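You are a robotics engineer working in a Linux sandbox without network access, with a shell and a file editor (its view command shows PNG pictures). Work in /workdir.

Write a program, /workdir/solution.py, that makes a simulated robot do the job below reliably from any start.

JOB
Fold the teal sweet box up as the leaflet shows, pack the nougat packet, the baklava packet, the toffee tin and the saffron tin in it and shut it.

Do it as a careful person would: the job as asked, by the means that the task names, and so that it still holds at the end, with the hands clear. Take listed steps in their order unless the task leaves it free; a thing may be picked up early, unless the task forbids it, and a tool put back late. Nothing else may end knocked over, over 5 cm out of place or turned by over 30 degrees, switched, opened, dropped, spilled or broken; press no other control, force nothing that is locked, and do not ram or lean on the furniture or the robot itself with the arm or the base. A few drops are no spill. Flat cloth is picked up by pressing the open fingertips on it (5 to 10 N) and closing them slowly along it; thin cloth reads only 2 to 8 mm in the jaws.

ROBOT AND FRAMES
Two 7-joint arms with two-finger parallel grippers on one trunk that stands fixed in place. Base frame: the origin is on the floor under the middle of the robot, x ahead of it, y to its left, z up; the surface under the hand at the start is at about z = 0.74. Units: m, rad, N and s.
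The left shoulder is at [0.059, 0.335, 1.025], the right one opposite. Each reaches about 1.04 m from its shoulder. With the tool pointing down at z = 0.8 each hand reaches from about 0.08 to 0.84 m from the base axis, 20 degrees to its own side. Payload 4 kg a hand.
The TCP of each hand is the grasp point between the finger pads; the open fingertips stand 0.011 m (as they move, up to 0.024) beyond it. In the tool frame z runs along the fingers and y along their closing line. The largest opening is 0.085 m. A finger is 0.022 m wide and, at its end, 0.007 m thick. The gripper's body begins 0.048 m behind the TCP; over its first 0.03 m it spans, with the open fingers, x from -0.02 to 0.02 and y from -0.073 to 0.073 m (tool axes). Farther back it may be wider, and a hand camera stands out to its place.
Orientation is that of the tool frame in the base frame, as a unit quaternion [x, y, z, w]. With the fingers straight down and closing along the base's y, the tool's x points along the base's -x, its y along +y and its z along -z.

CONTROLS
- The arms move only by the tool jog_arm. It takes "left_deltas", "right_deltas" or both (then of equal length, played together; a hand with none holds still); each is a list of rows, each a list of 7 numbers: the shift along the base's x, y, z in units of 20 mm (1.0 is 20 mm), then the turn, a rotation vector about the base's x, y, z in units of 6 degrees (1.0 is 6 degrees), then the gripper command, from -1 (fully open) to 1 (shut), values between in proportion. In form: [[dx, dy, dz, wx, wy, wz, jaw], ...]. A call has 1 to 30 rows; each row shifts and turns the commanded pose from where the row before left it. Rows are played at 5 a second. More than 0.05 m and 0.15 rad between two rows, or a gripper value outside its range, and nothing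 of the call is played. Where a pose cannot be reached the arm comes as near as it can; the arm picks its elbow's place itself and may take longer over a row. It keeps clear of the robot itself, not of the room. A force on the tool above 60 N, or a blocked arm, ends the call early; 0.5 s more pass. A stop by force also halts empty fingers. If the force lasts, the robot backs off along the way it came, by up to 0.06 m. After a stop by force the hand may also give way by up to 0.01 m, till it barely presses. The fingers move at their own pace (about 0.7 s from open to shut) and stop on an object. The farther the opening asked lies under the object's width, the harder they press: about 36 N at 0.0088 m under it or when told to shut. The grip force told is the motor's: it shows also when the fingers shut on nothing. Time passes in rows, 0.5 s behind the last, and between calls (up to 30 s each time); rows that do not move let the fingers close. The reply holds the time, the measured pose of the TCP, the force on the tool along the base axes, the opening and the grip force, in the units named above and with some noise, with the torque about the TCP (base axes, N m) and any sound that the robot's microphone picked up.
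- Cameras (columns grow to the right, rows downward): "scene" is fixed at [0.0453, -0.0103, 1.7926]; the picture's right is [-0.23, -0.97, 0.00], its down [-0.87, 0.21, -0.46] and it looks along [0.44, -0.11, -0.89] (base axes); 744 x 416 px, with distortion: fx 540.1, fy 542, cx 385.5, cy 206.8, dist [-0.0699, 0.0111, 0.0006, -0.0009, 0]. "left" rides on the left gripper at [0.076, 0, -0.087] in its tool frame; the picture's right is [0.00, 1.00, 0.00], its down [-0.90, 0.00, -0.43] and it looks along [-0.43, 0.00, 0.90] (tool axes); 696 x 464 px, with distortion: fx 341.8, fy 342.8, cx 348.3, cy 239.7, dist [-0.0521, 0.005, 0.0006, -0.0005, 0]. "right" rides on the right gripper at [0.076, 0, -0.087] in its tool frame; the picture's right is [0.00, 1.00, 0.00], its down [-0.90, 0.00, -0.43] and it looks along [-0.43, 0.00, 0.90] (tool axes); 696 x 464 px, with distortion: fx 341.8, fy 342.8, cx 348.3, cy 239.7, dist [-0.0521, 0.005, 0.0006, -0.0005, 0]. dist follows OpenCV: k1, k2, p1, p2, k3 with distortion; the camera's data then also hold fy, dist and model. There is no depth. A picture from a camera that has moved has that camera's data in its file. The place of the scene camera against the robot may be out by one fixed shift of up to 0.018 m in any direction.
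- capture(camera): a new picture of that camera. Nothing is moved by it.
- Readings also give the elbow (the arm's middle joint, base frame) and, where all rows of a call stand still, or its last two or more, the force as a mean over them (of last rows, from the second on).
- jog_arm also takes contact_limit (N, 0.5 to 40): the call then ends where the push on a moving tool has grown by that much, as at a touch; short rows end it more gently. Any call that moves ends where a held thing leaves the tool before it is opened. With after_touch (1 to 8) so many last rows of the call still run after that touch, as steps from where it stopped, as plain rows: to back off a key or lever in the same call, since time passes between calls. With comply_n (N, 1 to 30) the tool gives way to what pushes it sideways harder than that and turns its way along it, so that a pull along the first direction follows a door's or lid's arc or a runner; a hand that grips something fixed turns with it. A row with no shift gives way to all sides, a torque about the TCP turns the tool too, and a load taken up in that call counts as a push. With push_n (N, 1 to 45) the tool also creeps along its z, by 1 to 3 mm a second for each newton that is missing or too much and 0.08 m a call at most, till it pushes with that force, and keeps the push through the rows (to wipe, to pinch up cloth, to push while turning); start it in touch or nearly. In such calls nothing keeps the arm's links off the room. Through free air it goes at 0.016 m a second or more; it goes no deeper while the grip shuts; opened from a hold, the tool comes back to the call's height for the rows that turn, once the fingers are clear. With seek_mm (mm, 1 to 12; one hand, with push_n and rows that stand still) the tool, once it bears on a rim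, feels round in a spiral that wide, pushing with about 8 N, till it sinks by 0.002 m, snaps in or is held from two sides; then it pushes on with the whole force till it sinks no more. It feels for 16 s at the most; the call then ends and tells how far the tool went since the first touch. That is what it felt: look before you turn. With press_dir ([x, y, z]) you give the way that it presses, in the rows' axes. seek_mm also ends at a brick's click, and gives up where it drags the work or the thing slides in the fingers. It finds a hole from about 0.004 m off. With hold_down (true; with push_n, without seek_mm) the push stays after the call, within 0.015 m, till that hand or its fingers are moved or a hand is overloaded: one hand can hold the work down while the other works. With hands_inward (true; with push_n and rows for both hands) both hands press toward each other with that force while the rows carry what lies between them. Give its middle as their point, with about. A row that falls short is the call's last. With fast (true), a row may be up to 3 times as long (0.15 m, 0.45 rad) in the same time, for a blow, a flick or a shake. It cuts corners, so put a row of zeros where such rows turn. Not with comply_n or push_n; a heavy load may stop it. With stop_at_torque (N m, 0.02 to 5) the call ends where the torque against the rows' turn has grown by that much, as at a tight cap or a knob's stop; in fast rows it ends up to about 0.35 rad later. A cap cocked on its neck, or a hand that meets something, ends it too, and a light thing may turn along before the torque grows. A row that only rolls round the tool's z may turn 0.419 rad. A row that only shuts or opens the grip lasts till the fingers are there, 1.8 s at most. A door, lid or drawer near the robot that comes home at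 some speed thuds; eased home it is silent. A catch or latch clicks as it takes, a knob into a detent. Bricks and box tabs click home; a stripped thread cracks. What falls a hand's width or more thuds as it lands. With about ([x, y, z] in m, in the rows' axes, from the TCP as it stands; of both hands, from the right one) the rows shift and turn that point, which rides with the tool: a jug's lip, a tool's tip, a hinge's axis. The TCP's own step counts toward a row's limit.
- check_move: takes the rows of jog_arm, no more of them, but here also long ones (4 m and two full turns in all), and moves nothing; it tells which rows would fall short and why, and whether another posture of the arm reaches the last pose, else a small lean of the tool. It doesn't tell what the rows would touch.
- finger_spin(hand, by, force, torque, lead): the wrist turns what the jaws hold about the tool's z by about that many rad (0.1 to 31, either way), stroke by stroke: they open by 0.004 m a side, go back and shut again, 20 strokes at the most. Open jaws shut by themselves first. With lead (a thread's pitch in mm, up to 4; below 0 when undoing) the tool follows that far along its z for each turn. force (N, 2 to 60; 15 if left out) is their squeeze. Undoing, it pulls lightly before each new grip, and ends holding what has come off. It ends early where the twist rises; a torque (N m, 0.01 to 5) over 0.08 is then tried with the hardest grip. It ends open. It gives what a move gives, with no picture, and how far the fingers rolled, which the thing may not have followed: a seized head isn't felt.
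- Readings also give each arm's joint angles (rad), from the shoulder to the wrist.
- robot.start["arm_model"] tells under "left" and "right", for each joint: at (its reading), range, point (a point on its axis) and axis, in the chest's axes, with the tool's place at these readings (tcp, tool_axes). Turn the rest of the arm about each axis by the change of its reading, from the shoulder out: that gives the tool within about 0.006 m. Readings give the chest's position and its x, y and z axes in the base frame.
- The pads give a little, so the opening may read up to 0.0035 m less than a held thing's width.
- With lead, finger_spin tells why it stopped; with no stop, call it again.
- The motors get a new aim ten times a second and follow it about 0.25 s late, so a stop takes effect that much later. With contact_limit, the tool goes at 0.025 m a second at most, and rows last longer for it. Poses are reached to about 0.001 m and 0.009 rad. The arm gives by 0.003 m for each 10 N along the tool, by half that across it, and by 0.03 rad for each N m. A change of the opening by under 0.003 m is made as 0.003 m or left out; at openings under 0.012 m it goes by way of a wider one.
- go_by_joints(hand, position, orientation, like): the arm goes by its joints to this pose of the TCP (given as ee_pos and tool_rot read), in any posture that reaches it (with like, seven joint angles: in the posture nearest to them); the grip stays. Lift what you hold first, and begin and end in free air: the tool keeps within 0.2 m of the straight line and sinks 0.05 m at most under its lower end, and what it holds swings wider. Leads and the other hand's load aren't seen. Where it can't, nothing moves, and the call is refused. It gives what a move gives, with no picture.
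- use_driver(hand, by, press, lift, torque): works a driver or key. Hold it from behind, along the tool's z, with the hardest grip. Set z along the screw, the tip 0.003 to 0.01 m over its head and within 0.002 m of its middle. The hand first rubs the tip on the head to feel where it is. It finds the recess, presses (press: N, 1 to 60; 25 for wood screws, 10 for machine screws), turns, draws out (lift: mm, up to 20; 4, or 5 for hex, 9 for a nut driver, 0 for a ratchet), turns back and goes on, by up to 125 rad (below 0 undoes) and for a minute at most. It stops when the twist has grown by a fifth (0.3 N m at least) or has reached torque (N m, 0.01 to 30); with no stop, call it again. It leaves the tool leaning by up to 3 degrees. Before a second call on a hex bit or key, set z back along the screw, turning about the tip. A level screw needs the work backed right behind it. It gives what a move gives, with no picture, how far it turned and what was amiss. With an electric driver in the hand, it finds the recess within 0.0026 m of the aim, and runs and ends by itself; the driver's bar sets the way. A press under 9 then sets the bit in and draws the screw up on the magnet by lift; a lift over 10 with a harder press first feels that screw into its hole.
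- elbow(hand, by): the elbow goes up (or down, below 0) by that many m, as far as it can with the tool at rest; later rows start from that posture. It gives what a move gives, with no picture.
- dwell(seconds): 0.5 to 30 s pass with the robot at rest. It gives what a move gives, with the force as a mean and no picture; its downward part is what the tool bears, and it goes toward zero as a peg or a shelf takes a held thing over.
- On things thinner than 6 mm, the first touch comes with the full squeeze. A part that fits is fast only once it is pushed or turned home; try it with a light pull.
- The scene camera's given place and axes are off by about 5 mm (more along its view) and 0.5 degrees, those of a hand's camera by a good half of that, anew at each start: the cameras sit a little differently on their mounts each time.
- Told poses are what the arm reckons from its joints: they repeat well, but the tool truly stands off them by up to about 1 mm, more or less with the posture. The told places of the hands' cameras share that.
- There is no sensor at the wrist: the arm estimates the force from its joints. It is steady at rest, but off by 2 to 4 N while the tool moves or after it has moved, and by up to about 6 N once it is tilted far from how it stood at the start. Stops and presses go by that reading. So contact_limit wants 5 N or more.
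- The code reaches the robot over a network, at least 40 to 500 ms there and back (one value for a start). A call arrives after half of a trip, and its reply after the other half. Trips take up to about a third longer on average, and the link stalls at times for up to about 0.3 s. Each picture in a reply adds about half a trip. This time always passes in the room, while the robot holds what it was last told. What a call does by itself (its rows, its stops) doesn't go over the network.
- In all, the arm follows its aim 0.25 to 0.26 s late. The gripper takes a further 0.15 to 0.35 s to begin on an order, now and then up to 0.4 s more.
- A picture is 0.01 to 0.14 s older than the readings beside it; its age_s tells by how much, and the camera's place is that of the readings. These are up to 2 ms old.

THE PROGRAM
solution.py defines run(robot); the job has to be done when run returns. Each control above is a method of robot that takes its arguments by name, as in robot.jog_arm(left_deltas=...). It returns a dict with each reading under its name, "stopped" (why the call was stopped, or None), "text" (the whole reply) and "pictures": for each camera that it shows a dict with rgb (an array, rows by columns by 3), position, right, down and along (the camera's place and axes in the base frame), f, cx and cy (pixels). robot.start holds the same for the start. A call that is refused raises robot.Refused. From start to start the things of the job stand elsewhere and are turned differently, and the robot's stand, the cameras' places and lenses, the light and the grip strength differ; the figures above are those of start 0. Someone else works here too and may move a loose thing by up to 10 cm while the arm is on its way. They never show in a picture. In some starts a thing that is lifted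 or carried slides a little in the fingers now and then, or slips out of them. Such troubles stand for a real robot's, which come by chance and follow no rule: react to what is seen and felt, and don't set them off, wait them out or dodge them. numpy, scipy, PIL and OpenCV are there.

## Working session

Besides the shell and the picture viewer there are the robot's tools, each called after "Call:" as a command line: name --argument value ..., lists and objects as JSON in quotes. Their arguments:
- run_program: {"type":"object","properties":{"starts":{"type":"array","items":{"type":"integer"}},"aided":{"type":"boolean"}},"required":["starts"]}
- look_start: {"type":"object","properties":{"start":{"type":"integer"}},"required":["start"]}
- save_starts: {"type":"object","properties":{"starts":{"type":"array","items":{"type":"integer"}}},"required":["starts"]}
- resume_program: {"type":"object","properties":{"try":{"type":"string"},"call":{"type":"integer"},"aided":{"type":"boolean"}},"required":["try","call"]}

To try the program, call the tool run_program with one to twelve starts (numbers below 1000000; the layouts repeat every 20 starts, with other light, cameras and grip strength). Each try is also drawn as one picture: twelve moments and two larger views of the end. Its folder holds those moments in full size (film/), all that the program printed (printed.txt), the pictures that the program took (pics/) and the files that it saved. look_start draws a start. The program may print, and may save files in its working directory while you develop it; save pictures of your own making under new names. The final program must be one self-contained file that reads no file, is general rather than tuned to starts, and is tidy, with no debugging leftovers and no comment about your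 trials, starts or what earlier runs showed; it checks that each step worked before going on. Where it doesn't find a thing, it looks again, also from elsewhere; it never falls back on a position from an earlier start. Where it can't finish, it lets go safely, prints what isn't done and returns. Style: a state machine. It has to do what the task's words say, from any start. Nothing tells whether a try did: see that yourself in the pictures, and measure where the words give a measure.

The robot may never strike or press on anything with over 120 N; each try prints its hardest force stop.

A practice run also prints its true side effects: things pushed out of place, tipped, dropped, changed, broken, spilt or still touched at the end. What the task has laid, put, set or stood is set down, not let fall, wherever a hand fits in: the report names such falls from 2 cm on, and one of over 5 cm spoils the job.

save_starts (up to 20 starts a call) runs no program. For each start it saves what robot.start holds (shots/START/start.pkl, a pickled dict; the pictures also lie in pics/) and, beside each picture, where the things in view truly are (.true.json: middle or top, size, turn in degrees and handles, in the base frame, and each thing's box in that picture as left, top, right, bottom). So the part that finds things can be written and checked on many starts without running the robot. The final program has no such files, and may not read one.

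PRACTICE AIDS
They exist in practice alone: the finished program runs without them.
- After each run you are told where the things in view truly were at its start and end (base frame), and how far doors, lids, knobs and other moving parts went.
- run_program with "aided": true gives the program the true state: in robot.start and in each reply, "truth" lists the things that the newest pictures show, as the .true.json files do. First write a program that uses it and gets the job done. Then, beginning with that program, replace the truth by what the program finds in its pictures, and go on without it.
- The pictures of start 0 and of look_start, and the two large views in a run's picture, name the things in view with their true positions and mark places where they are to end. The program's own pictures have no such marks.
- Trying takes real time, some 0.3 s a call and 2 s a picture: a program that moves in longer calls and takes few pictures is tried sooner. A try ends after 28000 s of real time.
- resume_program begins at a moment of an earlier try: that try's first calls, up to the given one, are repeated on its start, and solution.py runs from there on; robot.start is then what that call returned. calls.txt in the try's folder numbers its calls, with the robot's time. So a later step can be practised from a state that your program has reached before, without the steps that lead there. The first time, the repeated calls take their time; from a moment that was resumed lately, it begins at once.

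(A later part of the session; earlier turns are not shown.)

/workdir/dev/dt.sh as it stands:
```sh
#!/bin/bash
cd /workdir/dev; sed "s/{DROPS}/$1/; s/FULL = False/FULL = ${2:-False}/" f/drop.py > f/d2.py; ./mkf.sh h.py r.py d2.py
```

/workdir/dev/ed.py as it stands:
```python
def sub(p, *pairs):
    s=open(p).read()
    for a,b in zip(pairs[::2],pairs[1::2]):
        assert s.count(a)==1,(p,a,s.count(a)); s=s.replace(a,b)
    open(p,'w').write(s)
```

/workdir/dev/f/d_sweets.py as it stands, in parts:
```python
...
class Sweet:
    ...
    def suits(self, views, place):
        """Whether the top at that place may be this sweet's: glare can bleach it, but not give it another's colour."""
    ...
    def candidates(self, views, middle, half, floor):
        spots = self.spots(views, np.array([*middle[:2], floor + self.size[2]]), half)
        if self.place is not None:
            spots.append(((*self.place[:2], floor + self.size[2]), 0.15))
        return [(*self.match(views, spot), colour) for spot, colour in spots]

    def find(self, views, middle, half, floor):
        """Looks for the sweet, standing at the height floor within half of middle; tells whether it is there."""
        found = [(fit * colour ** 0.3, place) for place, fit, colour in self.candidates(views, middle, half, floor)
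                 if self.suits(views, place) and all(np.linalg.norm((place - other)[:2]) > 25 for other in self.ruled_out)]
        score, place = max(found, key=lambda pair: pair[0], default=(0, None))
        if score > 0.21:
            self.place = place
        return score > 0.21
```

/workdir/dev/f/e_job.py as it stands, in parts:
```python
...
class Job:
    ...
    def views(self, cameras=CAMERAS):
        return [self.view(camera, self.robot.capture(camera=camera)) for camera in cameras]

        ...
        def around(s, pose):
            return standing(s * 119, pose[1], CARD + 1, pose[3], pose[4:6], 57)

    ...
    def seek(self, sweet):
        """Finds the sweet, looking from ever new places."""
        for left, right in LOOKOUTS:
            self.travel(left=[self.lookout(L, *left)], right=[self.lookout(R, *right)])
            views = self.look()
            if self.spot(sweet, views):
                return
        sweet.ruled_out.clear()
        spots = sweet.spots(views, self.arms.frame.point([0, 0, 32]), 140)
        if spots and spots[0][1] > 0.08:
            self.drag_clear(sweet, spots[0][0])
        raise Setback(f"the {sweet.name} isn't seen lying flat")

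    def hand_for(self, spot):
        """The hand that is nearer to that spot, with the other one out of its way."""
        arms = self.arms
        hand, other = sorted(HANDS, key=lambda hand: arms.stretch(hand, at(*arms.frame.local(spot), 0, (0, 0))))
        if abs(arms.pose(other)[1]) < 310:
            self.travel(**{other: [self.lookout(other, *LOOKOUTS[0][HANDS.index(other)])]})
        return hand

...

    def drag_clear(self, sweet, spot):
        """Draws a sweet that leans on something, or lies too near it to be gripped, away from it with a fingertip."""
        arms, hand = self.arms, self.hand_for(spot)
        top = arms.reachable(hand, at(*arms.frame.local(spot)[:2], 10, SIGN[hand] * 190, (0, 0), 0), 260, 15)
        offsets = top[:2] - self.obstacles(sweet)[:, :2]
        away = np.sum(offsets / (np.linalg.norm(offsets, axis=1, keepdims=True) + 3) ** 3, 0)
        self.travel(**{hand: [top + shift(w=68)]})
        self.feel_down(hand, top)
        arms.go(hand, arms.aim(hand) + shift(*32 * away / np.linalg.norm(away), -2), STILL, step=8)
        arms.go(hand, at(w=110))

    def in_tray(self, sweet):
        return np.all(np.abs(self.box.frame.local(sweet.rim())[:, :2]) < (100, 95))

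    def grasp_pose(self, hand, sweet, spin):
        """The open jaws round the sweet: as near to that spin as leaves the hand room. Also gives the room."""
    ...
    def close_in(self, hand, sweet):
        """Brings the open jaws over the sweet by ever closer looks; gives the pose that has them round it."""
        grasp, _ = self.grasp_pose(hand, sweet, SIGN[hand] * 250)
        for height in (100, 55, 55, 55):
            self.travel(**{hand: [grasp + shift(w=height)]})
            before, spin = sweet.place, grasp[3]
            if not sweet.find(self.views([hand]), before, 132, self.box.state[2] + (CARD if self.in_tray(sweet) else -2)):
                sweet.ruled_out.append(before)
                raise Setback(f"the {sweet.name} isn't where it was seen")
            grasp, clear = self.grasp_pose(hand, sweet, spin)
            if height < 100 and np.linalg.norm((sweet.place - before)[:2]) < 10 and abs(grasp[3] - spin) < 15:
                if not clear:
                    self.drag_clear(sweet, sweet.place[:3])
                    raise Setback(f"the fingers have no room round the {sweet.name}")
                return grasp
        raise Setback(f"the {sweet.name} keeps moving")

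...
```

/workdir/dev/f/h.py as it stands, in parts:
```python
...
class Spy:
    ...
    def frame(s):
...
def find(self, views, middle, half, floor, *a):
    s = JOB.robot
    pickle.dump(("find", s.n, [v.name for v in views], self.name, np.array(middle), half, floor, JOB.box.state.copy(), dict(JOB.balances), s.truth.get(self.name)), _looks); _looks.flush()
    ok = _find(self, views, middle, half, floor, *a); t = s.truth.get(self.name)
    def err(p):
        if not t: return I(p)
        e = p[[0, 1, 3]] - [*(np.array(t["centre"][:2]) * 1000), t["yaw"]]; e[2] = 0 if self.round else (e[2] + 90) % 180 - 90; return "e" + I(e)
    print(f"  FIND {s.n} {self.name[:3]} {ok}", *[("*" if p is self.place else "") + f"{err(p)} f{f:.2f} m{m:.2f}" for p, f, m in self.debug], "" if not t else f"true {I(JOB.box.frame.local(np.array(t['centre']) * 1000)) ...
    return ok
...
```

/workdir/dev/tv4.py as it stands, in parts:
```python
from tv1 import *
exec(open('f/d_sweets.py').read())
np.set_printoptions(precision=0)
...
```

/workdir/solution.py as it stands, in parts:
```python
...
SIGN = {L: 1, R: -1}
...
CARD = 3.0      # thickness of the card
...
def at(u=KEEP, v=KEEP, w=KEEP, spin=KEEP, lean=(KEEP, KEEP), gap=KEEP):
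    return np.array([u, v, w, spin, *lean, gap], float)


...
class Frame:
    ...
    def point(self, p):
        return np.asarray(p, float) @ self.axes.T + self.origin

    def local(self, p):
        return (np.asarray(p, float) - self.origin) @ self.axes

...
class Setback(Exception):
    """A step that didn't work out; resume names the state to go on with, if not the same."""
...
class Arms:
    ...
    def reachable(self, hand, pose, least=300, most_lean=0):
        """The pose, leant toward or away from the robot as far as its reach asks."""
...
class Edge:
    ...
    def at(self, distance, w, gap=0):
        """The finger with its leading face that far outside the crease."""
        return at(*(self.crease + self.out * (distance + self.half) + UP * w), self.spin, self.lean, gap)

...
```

Call:
resume_program --try "037_start60" --call 174 --aided true

```text
start 60: the program ran to its end; ended at 523 s after 189 calls; force stops 0; side effects: gift baklava was dropped, not set down; baklava packet was let fall 6 cm into its place; picture: runs/039_start60/film.png
truly, at the start (base frame, m): teal sweet box middle [0.493, -0.027, 0.745], turned 178.0 degrees; nougat packet middle [0.588, 0.276, 0.754], turned -2.0 degrees; teal sweet box inside top [0.493, -0.029, 0.747], turned 178.0 degrees; baklava packet middle [0.361, -0.489, 0.753], turned -121.0 degrees; toffee tin middle [0.412, 0.365, 0.749], turned 15.0 degrees; saffron tin middle [0.612, -0.437, 0.753], turned -107.0 degrees; teal sweet box inner wall middle [0.498, 0.143, 0.745], turned to 0.0 degrees (shut 90.0, open 0.0); teal sweet box lid middle [0.486, -0.253, 0.745], turned to 0.0 degrees (shut 90.0, open 0.0); teal sweet box wall top middle [0.497, 0.116, 0.745], turned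 to -0.0 degrees (shut 90.0, open 0.0); teal sweet box lid flap middle [0.482, -0.359, 0.745], turned to 0.0 degrees (shut 90.0, open 0.0); teal sweet box front wall middle [0.496, 0.089, 0.745], turned to -0.0 degrees (shut 90.0, open 0.0); teal sweet box right lid wing middle [0.375, -0.253, 0.745], turned to 0.0 degrees (shut 90.0, open 0.0); teal sweet box left lid wing middle [0.596, -0.26, 0.745], turned to 0.0 degrees (shut 90.0, open 0.0); teal sweet box back wall middle [0.489, -0.143, 0.745], turned to -0.0 degrees (shut 90.0, open 0.0); teal sweet box left front ear middle [0.617, 0.086, 0.745], turned to -0.0 degrees (shut 90.0, open 0.0); teal sweet box right front ear middle [0.376, 0.094, 0.745], turned to -0.0 degrees (shut 90.0, open 0.0)
truly, at the end (base frame, m): teal sweet box middle [0.493, -0.03, 0.745], turned 178.0 degrees; nougat packet middle [0.526, -0.066, 0.757], turned 89.0 degrees; teal sweet box inside top [0.493, -0.032, 0.747], turned 178.0 degrees; baklava packet middle [0.409, -0.057, 0.77], turned -91.0 degrees; toffee tin middle [0.531, 0.013, 0.756], turned 80.0 degrees; teal sweet box right side middle [0.396, -0.028, 0.77], turned to 89.1 degrees (shut 90.0, open 0.0); teal sweet box right back ear middle [0.42, -0.117, 0.77], turned to 89.0 degrees (shut 90.0, open 0.0); teal sweet box wall top middle [0.495, 0.058, 0.794], turned to 88.8 degrees (shut 90.0, open 0.0); teal sweet box right front ear middle [0.428, 0.06, 0.77], turned to 89.6 degrees (shut 90.0, open 0.0); grey work mat middle [0.491, -0.087, 0.742], turned -92.0 degrees; teal sweet box right lid wing middle [0.394, -0.23, 0.83], turned to 87.3 degrees (shut 90.0, open 0.0); teal sweet box back wall middle [0.49, -0.143, 0.758], turned to 30.0 degrees (shut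 90.0, open 0.0); teal sweet box inner wall middle [0.495, 0.054, 0.77], turned to 90.3 degrees (shut 90.0, open 0.0); teal sweet box front wall middle [0.495, 0.061, 0.77], turned to 89.4 degrees (shut 90.0, open 0.0); teal sweet box left back ear middle [0.56, -0.121, 0.77], turned to 88.9 degrees (shut 90.0, open 0.0); teal sweet box lid middle [0.487, -0.239, 0.812], turned to -0.4 degrees (shut 90.0, open 0.0)
truly, parts that move: teal sweet box inner wall turns from 90 (shut) to 0 (open) degrees: 0 at the start, 0 to 90.3 on the way, 90.3 at the end; teal sweet box lid turns from 90 (shut) to 0 (open) degrees: 0 at the start, -0.4 to 0 on the way, -0.4 at the end; teal sweet box wall top turns from 90 (shut) to 0 (open) degrees: -0 at the start, -0 to 88.9 on the way, 88.8 at the end; teal sweet box lid flap turns from 90 (shut) to 0 (open) degrees: 0 at the start, 0 to 43.9 on the way, 43.9 at the end; teal sweet box front wall turns from 90 (shut) to 0 (open) degrees: -0 at the start, -0 to 89.4 on the way, 89.4 at the end; teal sweet box right lid wing turns from 90 (shut) to 0 (open) degrees: 0 at the start, 0 to 87.3 on the way, 87.3 at the end; teal sweet box left lid wing turns from 90 (shut) to 0 (open) degrees: 0 at the start, 0 to 85.8 on the way, 85.8 at the end; teal sweet box back wall turns from 90 (shut) to 0 (open) degrees: -0 at the start, -0 to 30.1 on the way, 30 at the end
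```

```bash
cd /workdir/runs/039_start60; cat log.txt | cut -c1-220 | grep -v HELD | tail -150
```

```text
 34 t301 feel_down l 34,-35,3 d-1,0,1 F-1,2,5 g41.6/7 
 35 t304 let_go l 35,-35,110 d0,0,0 F1,0,0 g51.2/0 
  FIND 36 nou True e0,0,-1 f0.73 m0.10 *e1,0,-1 f0.73 m0.15 true 34,-33,13 y89.0 t0
== pack call 36 t304
 37 t308 travel l 50,330,250 d0,0,0 F1,0,0 r 50,-440,251 d0,0,1 F0,-1,1 
  LOOK 40 ok=True q[411, 520] cpu0.28 at 492,-31,744,-2 err -0.9,-0.6,0.7,0.3 
  FIND 40 tof True *e0,0,0 f0.55 m0.81 true -92,393,5 y15.0 t0
 41 t312 travel l -92,393,98 d0,0,-1 F1,0,1 g80.3/0 
  FIND 42 tof True *e0,1,0 f0.61 m0.73 e0,0,0 f0.61 m0.15 true -92,393,5 y15.0 t0
 43 t314 travel l -91,393,53 d0,-1,0 F0,0,1 g80.3/0 
  FIND 44 tof True *e0,0,0 f0.64 m0.74 e0,0,0 f0.64 m0.15 true -92,393,5 y15.0 t0
 45 t315 pick_up l -92,392,28 d0,0,0 F-1,1,1 g80.3/0 
 46 t317 feel_down l -91,393,-1 d0,0,0 F2,0,1 g80.3/0 
 47 t319 pick_up l -92,393,-1 d0,0,1 F2,0,2 g52.0/16 
 48 t320 pick_up l -92,393,29 d0,0,1 F1,-1,-2 g52.0/16 
   STOP stopped in row 11 (left hand): the held thing left the tool; the commanded pose is now the measured one
 49 t322 travel l 9,113,79 d0,0,0 F0,2,0 g48.1/0 
Setback in packing the sweets: stopped in row 11 (left hand): the held thing left the tool; the commanded pose is now the measured one
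 50 t325 back_off l 8,113,169 d0,0,0 F1,0,1 g48.1/0 r 49,-441,251 d0,0,0 F0,0,0 
  LOOK 53 ok=True q[393, 473] cpu0.27 at 493,-31,744,-2 err -0.4,-0.8,0.7,0.1 
== pack call 53 t325
 54 t329 travel l 50,331,251 d0,1,1 F0,-1,1 r 50,-440,250 d0,0,0 F1,0,0 
  LOOK 57 ok=True q[410, 515] cpu0.28 at 492,-31,744,-2 err -1.0,-0.5,0.7,0.3 
  FIND 57 tof True *e0,0,0 f0.55 m0.81 e-67,214,0 f0.06 m0.15 true -18,188,9 y50.0 t0
 58 t333 travel l -19,187,98 d0,-1,0 F1,1,0 g80.9/0 
  FIND 59 tof True *e0,-1,0 f0.63 m0.57 e1,-1,0 f0.64 m0.15 true -18,188,9 y50.0 t0
 60 t335 travel l -19,187,54 d0,1,0 F1,1,1 g80.9/0 
  FIND 61 tof True *e1,-1,0 f0.71 m0.70 e0,-1,0 f0.70 m0.15 true -18,188,9 y50.0 t0
 62 t336 pick_up l -17,187,29 d0,0,0 F-1,1,1 g80.9/0 
 63 t338 feel_down l -17,187,-1 d0,0,0 F1,0,1 g80.9/0 
 64 t340 pick_up l -17,187,-1 d0,0,0 F1,0,1 g51.5/17 
 65 t341 pick_up l -17,187,29 d0,0,1 F1,1,0 g51.2/17 
 66 t344 travel l 37,41,74 d0,-1,0 F1,-1,-1 g51.2/17 
  LOOK 68 ok=True q[279, 345] cpu0.19 at 493,-30,744,-2 err -0.3,-0.5,0.7,0.1 
 69 t345 put_in l 37,44,68 d0,0,0 F-1,0,1 g51.2/17 Ffe=90
 70 t349 feel_down l 38,44,2 d1,0,1 F1,1,1 g51.2/18 
 71 t352 let_go l 37,44,109 d0,0,-1 F0,1,1 g60.3/0 
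  FIND 72 tof True e-13,7,0 f0.23 m0.07 *e0,-1,0 f0.64 m0.15 true 37,45,12 y80.0 t0
== pack call 72 t352
 73 t356 travel l 50,330,249 d0,0,-1 F0,0,0 r 49,-440,250 d-1,0,0 F-1,0,-1 
  LOOK 76 ok=True q[408, 519] cpu0.28 at 492,-30,744,-2 err -1.0,-0.3,0.7,0.3 
  FIND 76 bak True *e-1,0,0 f0.59 m0.92 true -117,-462,9 y-121.0 t4
 77 t361 travel r -117,-461,101 d0,1,1 F1,0,0 g74.9/0 
  FIND 78 bak True *e0,0,0 f0.62 m0.70 e-1,0,0 f0.62 m0.15 true -117,-462,9 y-121.0 t4
 79 t363 travel r -118,-462,54 d0,0,-1 F0,0,0 g74.9/0 
  FIND 80 bak True *e0,0,-1 f0.65 m0.74 e0,0,-1 f0.64 m0.15 true -117,-462,9 y-121.0 t4
 81 t365 pick_up r -118,-464,30 d0,-1,0 F-1,1,-2 g74.9/0 
 82 t367 feel_down r -118,-463,-1 d0,0,0 F0,1,-1 g74.9/0 
 83 t369 pick_up r -118,-463,-1 d0,0,0 F1,1,-1 g46.0/10 
 84 t370 pick_up r -118,-463,30 d0,-1,1 F0,0,-1 g46.0/10 
 85 t374 put_in r -151,-31,111 d1,-1,1 F-1,0,-2 g45.5/10 
 86 t376 travel r -91,-30,80 d1,0,0 F0,1,0 g45.5/10 
DROP baklava packet -92 -30 80
 87 t378 put_in r -91,-31,80 d0,0,0 F0,1,0 g57.2/0 
Setback in packing the sweets: dropped on purpose
 88 t381 back_off l 52,328,249 d0,-1,0 F1,0,1 r -92,-31,170 d0,0,0 F-2,-1,0 g57.2/0 
  LOOK 91 ok=True q[219, 361, 219, 361] cpu0.99 at 492,-30,744,-2 err -0.9,-0.3,0.7,0.0 
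== pack call 91 t381
 92 t386 travel l 49,329,250 d-1,-1,0 F0,1,1 r 50,-440,250 d0,0,0 F-1,1,0 
  LOOK 95 ok=True q[385, 520] cpu0.28 at 492,-30,744,-2 err -1.3,-0.5,0.7,0.2 
  FIND 95 bak True *e-5,-2,10 f0.30 m0.42 e-5,-36,30 f0.31 m0.15 e-15,62,-6 f0.26 m0.07 e-34,-438,86 f0.16 m0.15 true -82,-29,26 y-91.0 t90
 96 t393 travel r -86,-32,99 d0,0,0 F-1,0,-1 g74.9/0 
  FIND 97 bak True *e-10,-22,-1 f0.34 m0.60 e4,-78,-1 f0.36 m0.06 e-10,-2,1 f0.32 m0.15 true -82,-29,26 y-91.0 t90
 98 t395 travel r -91,-52,55 d0,0,0 F0,0,0 g74.9/0 
  FIND 99 bak True *e10,-2,-1 f0.39 m0.65 e2,-60,1 f0.34 m0.05 e-11,-29,1 f0.36 m0.15 true -82,-29,26 y-91.0 t90
 100 t397 travel r -71,-30,58 d1,1,1 F0,0,0 g74.9/0 
  FIND 101 bak True *e-15,-17,1 f0.44 m0.63 e-1,-16,-1 f0.38 m0.15 true -82,-29,26 y-91.0 t90
 102 t399 travel r -96,-47,54 d0,-1,0 F1,1,-1 g74.9/0 
  FIND 103 bak True *e13,-3,-1 f0.39 m0.65 e8,57,-1 f0.35 m0.07 e-9,-26,1 f0.38 m0.15 true -82,-29,26 y-91.0 t90
Setback in packing the sweets: the baklava packet keeps moving
 104 t402 back_off l 51,329,250 d0,0,0 F-1,0,0 r -97,-47,144 d0,0,0 F-2,0,-2 g74.9/0 
  LOOK 107 ok=True q[223, 348] cpu0.24 at 492,-31,744,-2 err -1.2,-0.6,0.7,0.2 
== pack call 107 t402
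 108 t407 travel l 50,330,249 d0,0,-1 F1,0,1 r 50,-440,250 d0,0,0 F0,0,0 
  LOOK 111 ok=True q[384, 512] cpu0.27 at 492,-30,744,-2 err -1.0,-0.4,0.7,0.2 
  FIND 111 bak True *e-4,-3,21 f0.29 m0.43 e-5,-36,30 f0.31 m0.14 e-17,61,-2 f0.26 m0.07 e-1,-5,24 f0.27 m0.15 true -82,-29,26 y-91.0 t90
 112 t414 travel r -86,-32,99 d0,0,0 F-2,1,0 g74.1/0 
  FIND 113 bak True *e-1,22,-1 f0.37 m0.59 e0,59,-1 f0.38 m0.05 e-2,0,-1 f0.34 m0.15 true -82,-29,26 y-91.0 t90
 114 t416 travel r -84,-8,54 d0,-1,0 F-1,0,-1 g74.1/0 
  FIND 115 bak True *e-10,23,-1 f0.37 m0.65 e-139,62,-1 f0.51 m0.11 e5,61,-1 f0.34 m0.06 e-10,26,-1 f0.38 m0.15 true -82,-29,26 y-91.0 t90
 116 t418 pick_up r -93,-6,30 d-1,0,1 F0,0,-3 g74.1/0 
 117 t420 feel_down r -92,-6,-1 d0,1,0 F-1,1,0 g73.6/0 
 118 t422 pick_up r -92,-5,0 d0,1,0 F0,1,0 g42.9/0 
 119 t423 pick_up r -93,-6,30 d0,0,0 F1,1,0 g42.9/0 
Setback in packing the sweets: the fingers didn't get the baklava packet
 120 t426 back_off l 50,330,249 d0,0,0 F1,0,1 r -93,-6,119 d0,0,0 F-1,-1,-1 g42.9/0 
  LOOK 123 ok=True q[198, 316] cpu0.23 at 492,-31,744,-2 err -0.8,-0.6,0.7,0.0 
== pack call 123 t426
 124 t430 travel l 50,331,250 d0,1,0 F-1,1,1 r 51,-440,249 d1,0,-1 F1,0,-1 
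  LOOK 127 ok=True q[393, 512] cpu0.26 at 492,-30,744,-2 err -1.3,-0.2,0.7,0.3 
  FIND 127 bak True *e-4,-2,21 f0.29 m0.43 e-4,-37,30 f0.32 m0.14 e-11,82,-1 f0.26 m0.07 true -82,-29,26 y-91.0 t90
 128 t436 travel r -85,-32,99 d1,0,-1 F0,1,-1 g74.1/0 
  FIND 129 bak True *e0,20,-1 f0.36 m0.59 e1,57,-1 f0.36 m0.05 e-1,-3,-1 f0.33 m0.15 true -82,-29,26 y-91.0 t90
 130 t439 travel r -83,-9,55 d0,0,0 F1,-1,1 g74.1/0 
  FIND 131 bak True *e-10,27,-1 f0.39 m0.64 e-139,70,-1 f0.49 m0.11 e2,-35,1 f0.31 m0.06 e-10,26,-1 f0.38 m0.15 true -82,-29,26 y-91.0 t90
 132 t441 travel r -93,-3,55 d-1,0,0 F0,0,0 g74.1/0 
  FIND 133 bak True *e-7,24,-1 f0.38 m0.65 e-138,58,1 f0.55 m0.10 e5,-59,3 f0.38 m0.05 e-7,24,-1 f0.38 m0.15 true -82,-29,26 y-91.0 t90
 134 t443 pick_up r -90,-5,29 d0,0,0 F0,0,0 g74.1/0 
 135 t446 feel_down r -89,-6,0 d1,0,0 F-1,0,-1 g74.1/0 
 136 t448 pick_up r -89,-6,0 d1,0,0 F-1,0,-1 g42.9/0 
 137 t449 pick_up r -89,-6,31 d1,0,1 F-2,1,-1 g42.9/0 
Setback in packing the sweets: the fingers didn't get the baklava packet
 138 t452 back_off l 52,330,250 d0,0,0 F0,-1,0 r -90,-6,120 d0,0,0 F-1,0,0 g42.9/0 
  LOOK 141 ok=True q[197, 318, 197, 318] cpu0.93 at 492,-30,744,-2 err -1.0,-0.5,0.7,0.0 
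== pack call 141 t452
 142 t458 travel l 50,331,250 d0,1,0 F0,0,0 r 52,-440,251 d2,0,1 F-1,0,-2 
  LOOK 145 ok=True q[390, 519] cpu0.21 at 492,-31,744,-2 err -1.3,-0.5,0.7,0.2 
  FIND 145 bak True *e-19,15,-1 f0.30 m0.43 e-8,-32,30 f0.32 m0.16 e-17,61,-3 f0.27 m0.05 true -82,-29,26 y-91.0 t90
 146 t464 travel r -102,-14,98 d-1,0,-1 F0,0,0 g74.9/0 
  FIND 147 bak True *e-6,21,-1 f0.36 m0.59 e-6,21,-1 f0.37 m0.15 true -82,-29,26 y-91.0 t90
 148 t466 travel r -88,-9,55 d0,0,0 F0,1,0 g74.9/0 
  FIND 149 bak True *e-8,24,-1 f0.37 m0.62 e-139,56,1 f0.56 m0.10 e7,65,-3 f0.33 m0.05 e-7,27,-1 f0.37 m0.15 true -82,-29,26 y-91.0 t90
 150 t467 pick_up r -90,-6,29 d0,-1,0 F1,1,0 g74.9/0 
 151 t469 feel_down r -91,-6,-1 d0,0,0 F0,-1,0 g74.9/0 
 152 t471 pick_up r -91,-6,0 d0,0,0 F1,0,1 g42.9/0 
 153 t472 pick_up r -91,-6,30 d0,0,0 F0,1,-1 g42.9/0 
Setback in packing the sweets: the fingers didn't get the baklava packet
 154 t474 back_off l 51,331,250 d0,0,0 F1,0,1 r -90,-6,120 d1,0,0 F0,1,0 g42.9/0 
  LOOK 157 ok=True q[183, 300, 183, 300] cpu0.86 at 492,-31,744,-2 err -1.0,-0.7,0.7,0.1 
== pack call 157 t474
 158 t480 travel l 50,330,251 d0,0,1 F1,0,1 r 51,-441,250 d1,-1,0 F0,0,0 
  LOOK 161 ok=True q[382, 506] cpu0.24 at 492,-31,744,-2 err -1.1,-0.7,0.7,0.2 
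  FIND 161 bak True *e-4,-3,19 f0.30 m0.43 e-4,-36,30 f0.31 m0.15 e-17,62,-2 f0.26 m0.07 true -82,-29,26 y-91.0 t90
 162 t485 travel r -86,-31,100 d0,1,0 F1,1,0 g74.1/0 
  FIND 163 bak True *e0,22,-1 f0.37 m0.59 e0,-1,-1 f0.34 m0.15 true -82,-29,26 y-91.0 t90
 164 t488 travel r -84,-8,55 d-1,-1,0 F0,0,0 g74.1/0 
  FIND 165 bak True *e-9,25,-1 f0.39 m0.66 e-139,53,1 f0.52 m0.10 e6,-51,1 f0.33 m0.04 e-9,25,-1 f0.38 m0.15 true -82,-29,26 y-91.0 t90
 166 t490 pick_up r -92,-3,30 d0,1,0 F1,0,-1 g74.1/0 
 167 t491 feel_down r -92,-4,0 d1,0,0 F0,0,1 g74.1/0 
 168 t493 pick_up r -92,-4,0 d1,0,0 F0,0,1 g43.2/0 
 169 t494 pick_up r -92,-4,31 d1,0,1 F0,0,-1 g43.2/0 
Setback in packing the sweets: the fingers didn't get the baklava packet
 170 t497 back_off l 52,330,251 d0,0,0 F1,1,1 r -91,-4,121 d1,0,1 F-1,0,-1 g43.2/0 
  LOOK 173 ok=True q[180, 294, 180, 294] cpu0.91 at 492,-31,744,-2 err -0.9,-1.0,0.7,0.0 
== pack call 173 t497
 174 t502 travel l 50,330,250 d0,0,0 F0,0,1 r 51,-440,251 d1,0,1 F0,0,-1 
  LOOK 177 ok=True q[400, 519] cpu0.19 at 492,-30,744,-2 err -1.0,-0.4,0.7,0.2 
  FIND 177 bak True *e-4,-2,21 f0.30 m0.43 e-5,-35,30 f0.31 m0.15 e-16,62,-4 f0.26 m0.07 true -82,-29,26 y-91.0 t90
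 178 t507 travel r -87,-31,100 d-1,0,0 F-1,0,-1 g74.1/0 
  FIND 179 bak True *e-1,22,-1 f0.36 m0.59 e0,62,1 f0.38 m0.04 e-2,1,-1 f0.34 m0.15 true -82,-29,26 y-91.0 t90
 180 t510 travel r -83,-7,54 d0,0,0 F1,-1,-1 g74.1/0 
  FIND 181 bak True *e-11,0,-1 f0.36 m0.66 e-139,56,1 f0.49 m0.10 e5,62,1 f0.33 m0.04 e-10,26,-1 f0.38 m0.15 true -82,-29,26 y-91.0 t90
 182 t517 travel r -94,-31,55 d-1,-2,0 F-1,1,0 g74.1/0 
  FIND 183 bak True *e5,-2,-1 f0.39 m0.62 e-11,-46,1 f0.32 m0.05 e-10,-1,-1 f0.33 m0.15 true -82,-29,26 y-91.0 t90
 184 t519 travel r -76,-31,55 d1,0,0 F0,1,0 g74.1/0 
  FIND 185 bak True *e-14,-11,-1 f0.43 m0.63 e-14,-45,1 f0.39 m0.05 e0,-16,-1 f0.37 m0.15 true -82,-29,26 y-91.0 t90
Setback in packing the sweets: the baklava packet keeps moving
 186 t522 back_off l 52,330,250 d0,0,0 F0,0,1 r -77,-31,145 d-1,1,0 F-1,1,-2 g74.1/0 
  LOOK 189 ok=True q[229, 340] cpu0.26 at 492,-31,744,-2 err -1.2,-0.6,0.7,0.2 
Not done: packing the sweets, closing the lid and tucking its flap in, pressing the lid home
```

View /workdir/runs/039_start60/film.png

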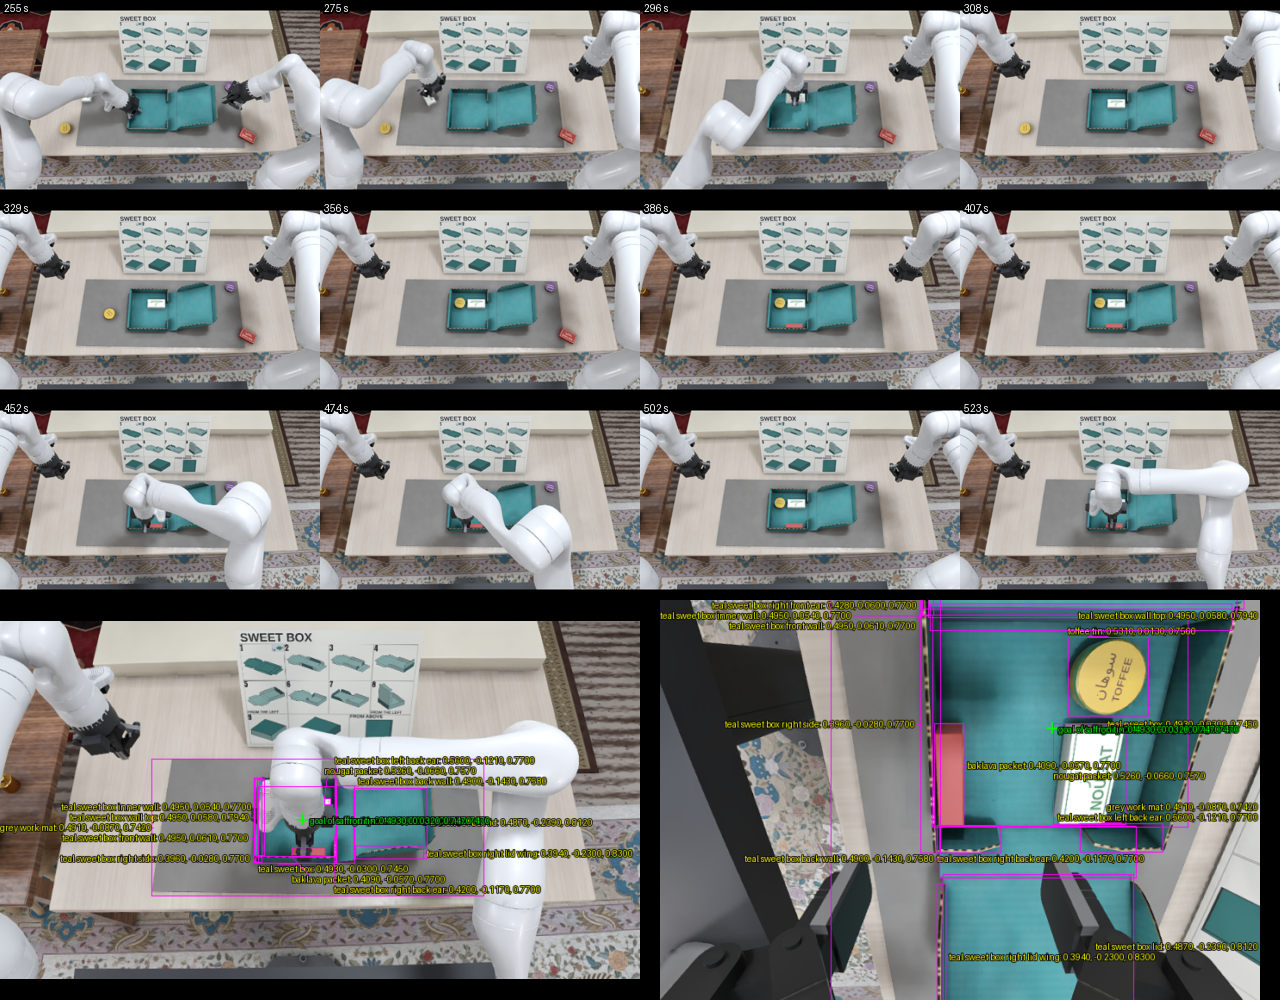

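```bash
cd /workdir/dev; cat ed.py; python3 - <<'E'
from ed import sub
sub('f/d_sweets.py', '''        """Looks for the sweet, standing at the height floor within half of middle; tells whether it is there."""
        found = [(fit * colour ** 0.3, place) for place, fit, colour in self.candidates(views, middle, half, floor)
                 if self.suits(views, place) and all(np.linalg.norm((place - other)[:2]) > 25 for other in self.ruled_out)]
        score, place = max(found, key=lambda pair: pair[0], default=(0, None))
        if score > 0.21:
            self.place = place
        return score > 0.21''', '''        """Looks for the sweet, lying at the height floor within half of middle; gives its outline's fit, or 0."""
        found = [(fit * colour ** 0.3, fit, place) for place, fit, colour in self.candidates(views, middle, half, floor)
                 if self.suits(views, place) and all(np.linalg.norm((place - other)[:2]) > 25 for other in self.ruled_out)]
        score, fit, place = max(found, key=lambda result: result[0], default=(0, 0, None))
        if score <= 0.21:
            return 0
        self.place = place
        return fit''')
sub('f/e_job.py', '''        spots = sweet.spots(views, self.arms.frame.point([0, 0, 32]), 140)
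        if spots and spots[0][1] > 0.08:
            self.drag_clear(sweet, spots[0][0])
        raise''', '''        self.drag_clear(sweet, views, self.arms.frame.origin)
        raise''')
sub('f/e_job.py', '''    def drag_clear(self, sweet, spot):
        """Draws a sweet that leans on something, or lies too near it to be gripped, away from it with a fingertip."""
        arms, hand = self.arms, self.hand_for(spot)
        top = arms.reachable(hand, at(*arms.frame.local(spot)[:2], 10, SIGN[hand] * 190, (0, 0), 0), 260, 15)
''', '''    def drag_clear(self, sweet, views, around):
        """Draws a sweet that leans on something, or lies too near it to be gripped, away from it with a fingertip."""
        spots = sweet.spots(views, np.array([*around[:2], self.box.state[2] + 35]), 140)
        if not spots or spots[0][1] < 0.08:
            return
        arms, hand = self.arms, self.hand_for(spots[0][0])
        top = arms.reachable(hand, at(*arms.frame.local(spots[0][0])[:2], 10, SIGN[hand] * 190, (0, 0), 0), 260, 15)
''')
sub('f/e_job.py', '''            before, spin = sweet.place, grasp[3]
            if not sweet.find(self.views([hand]), before, 132, self.box.state[2] + (CARD if self.in_tray(sweet) else -2)):
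                sweet.ruled_out.append(before)
                raise Setback(f"the {sweet.name} isn't where it was seen")
            grasp, clear = self.grasp_pose(hand, sweet, spin)
            if height < 100 and np.linalg.norm((sweet.place - before)[:2]) < 10 and abs(grasp[3] - spin) < 15:
                if not clear:
                    self.drag_clear(sweet, sweet.place[:3])
                    raise Setback(f"the fingers have no room round the {sweet.name}")
                return grasp
''', '''            before, spin, views = sweet.place, grasp[3], self.views([hand])
            fit = sweet.find(views, before, 132, self.box.state[2] + (CARD if self.in_tray(sweet) else -2))
            if not fit:
                sweet.ruled_out.append(before)
                raise Setback(f"the {sweet.name} isn't where it was seen")
            grasp, clear = self.grasp_pose(hand, sweet, spin)
            if height == 100:
                continue
            if not clear or (fit < 0.46 and np.abs(grasp[:2]).max() < 135):
                self.drag_clear(sweet, views, sweet.place)
                raise Setback(f"the {sweet.name} doesn't lie flat and free")
            if np.linalg.norm((sweet.place - before)[:2]) < 10 and abs(grasp[3] - spin) < 15:
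                return grasp
''')
E
sed -i 's/{self.name\[:3\]} {ok}"/{self.name[:3]} {bool(ok)}"/' f/h.py
./dt.sh '{"tof":[(20,84,79,270)],"bak":[(-92,-30,80,-270)],"saf":[(-5,5,75,-270)]}' True; python3 -m py_compile /workdir/solution.py
```

```text
def sub(p, *pairs):
    s=open(p).read()
    for a,b in zip(pairs[::2],pairs[1::2]):
        assert s.count(a)==1,(p,a,s.count(a)); s=s.replace(a,b)
    open(p,'w').write(s)
```

Call:
resume_program --try "037_start60" --call 174 --aided true

```text
start 60: the program ran to its end; ended at 577 s after 225 calls; force stops 0; side effects: gift saffron was dropped, not set down; saffron tin was let fall 6 cm into its place; picture: runs/040_start60/film.png
truly, at the start (base frame, m): teal sweet box middle [0.493, -0.027, 0.745], turned 178.0 degrees; nougat packet middle [0.588, 0.276, 0.754], turned -2.0 degrees; teal sweet box inside top [0.493, -0.029, 0.747], turned 178.0 degrees; baklava packet middle [0.361, -0.489, 0.753], turned -121.0 degrees; toffee tin middle [0.412, 0.365, 0.749], turned 15.0 degrees; saffron tin middle [0.612, -0.437, 0.753], turned -107.0 degrees; teal sweet box inner wall middle [0.498, 0.143, 0.745], turned to 0.0 degrees (shut 90.0, open 0.0); teal sweet box lid middle [0.486, -0.253, 0.745], turned to 0.0 degrees (shut 90.0, open 0.0); teal sweet box wall top middle [0.497, 0.116, 0.745], turned to -0.0 degrees (shut 90.0, open 0.0); teal sweet box lid flap middle [0.482, -0.359, 0.745], turned to 0.0 degrees (shut 90.0, open 0.0); teal sweet box front wall middle [0.496, 0.089, 0.745], turned to -0.0 degrees (shut 90.0, open 0.0); teal sweet box right lid wing middle [0.375, -0.253, 0.745], turned to 0.0 degrees (shut 90.0, open 0.0); teal sweet box left lid wing middle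 [0.596, -0.26, 0.745], turned to 0.0 degrees (shut 90.0, open 0.0); teal sweet box back wall middle [0.489, -0.143, 0.745], turned to -0.0 degrees (shut 90.0, open 0.0); teal sweet box left front ear middle [0.617, 0.086, 0.745], turned to -0.0 degrees (shut 90.0, open 0.0); teal sweet box right front ear middle [0.376, 0.094, 0.745], turned to -0.0 degrees (shut 90.0, open 0.0)
truly, at the end (base frame, m): teal sweet box middle [0.493, -0.03, 0.745], turned 178.0 degrees; nougat packet middle [0.527, -0.064, 0.757], turned 88.0 degrees; teal sweet box inside top [0.493, -0.032, 0.747], turned 178.0 degrees; baklava packet middle [0.454, -0.077, 0.757], turned -93.0 degrees; toffee tin middle [0.533, 0.015, 0.756], turned -72.0 degrees; saffron tin middle [0.457, -0.014, 0.756], turned -139.0 degrees; teal sweet box wall top middle [0.495, 0.058, 0.794], turned to 88.8 degrees (shut 90.0, open 0.0); teal sweet box right side middle [0.396, -0.028, 0.77], turned to 89.1 degrees (shut 90.0, open 0.0); teal sweet box inner wall middle [0.495, 0.054, 0.77], turned to 90.3 degrees (shut 90.0, open 0.0); teal sweet box front wall middle [0.496, 0.061, 0.77], turned to 89.4 degrees (shut 90.0, open 0.0); teal sweet box right back ear middle [0.42, -0.117, 0.77], turned to 88.9 degrees (shut 90.0, open 0.0); teal sweet box left side middle [0.59, -0.033, 0.77], turned to 89.1 degrees (shut 90.0, open 0.0); teal sweet box left front ear middle [0.563, 0.056, 0.77], turned to 89.6 degrees (shut 90.0, open 0.0); grey work mat middle [0.491, -0.087, 0.742], turned -92.0 degrees; teal sweet box left back ear middle [0.56, -0.121, 0.77], turned to 88.9 degrees (shut 90.0, open 0.0); teal sweet box back wall middle [0.49, -0.143, 0.757], turned to 29.5 degrees (shut 90.0, open 0.0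)
truly, parts that move: teal sweet box inner wall turns from 90 (shut) to 0 (open) degrees: 0 at the start, 0 to 90.3 on the way, 90.3 at the end; teal sweet box lid turns from 90 (shut) to 0 (open) degrees: 0 at the start, -0.5 to 0 on the way, -0.5 at the end; teal sweet box wall top turns from 90 (shut) to 0 (open) degrees: -0 at the start, -0 to 88.9 on the way, 88.8 at the end; teal sweet box lid flap turns from 90 (shut) to 0 (open) degrees: 0 at the start, 0 to 43.9 on the way, 43.9 at the end; teal sweet box front wall turns from 90 (shut) to 0 (open) degrees: -0 at the start, -0 to 89.4 on the way, 89.4 at the end; teal sweet box right lid wing turns from 90 (shut) to 0 (open) degrees: 0 at the start, 0 to 87.3 on the way, 87.3 at the end; teal sweet box left lid wing turns from 90 (shut) to 0 (open) degrees: 0 at the start, 0 to 85.8 on the way, 85.8 at the end; teal sweet box back wall turns from 90 (shut) to 0 (open) degrees: -0 at the start, -0 to 30.1 on the way, 29.5 at the end
```

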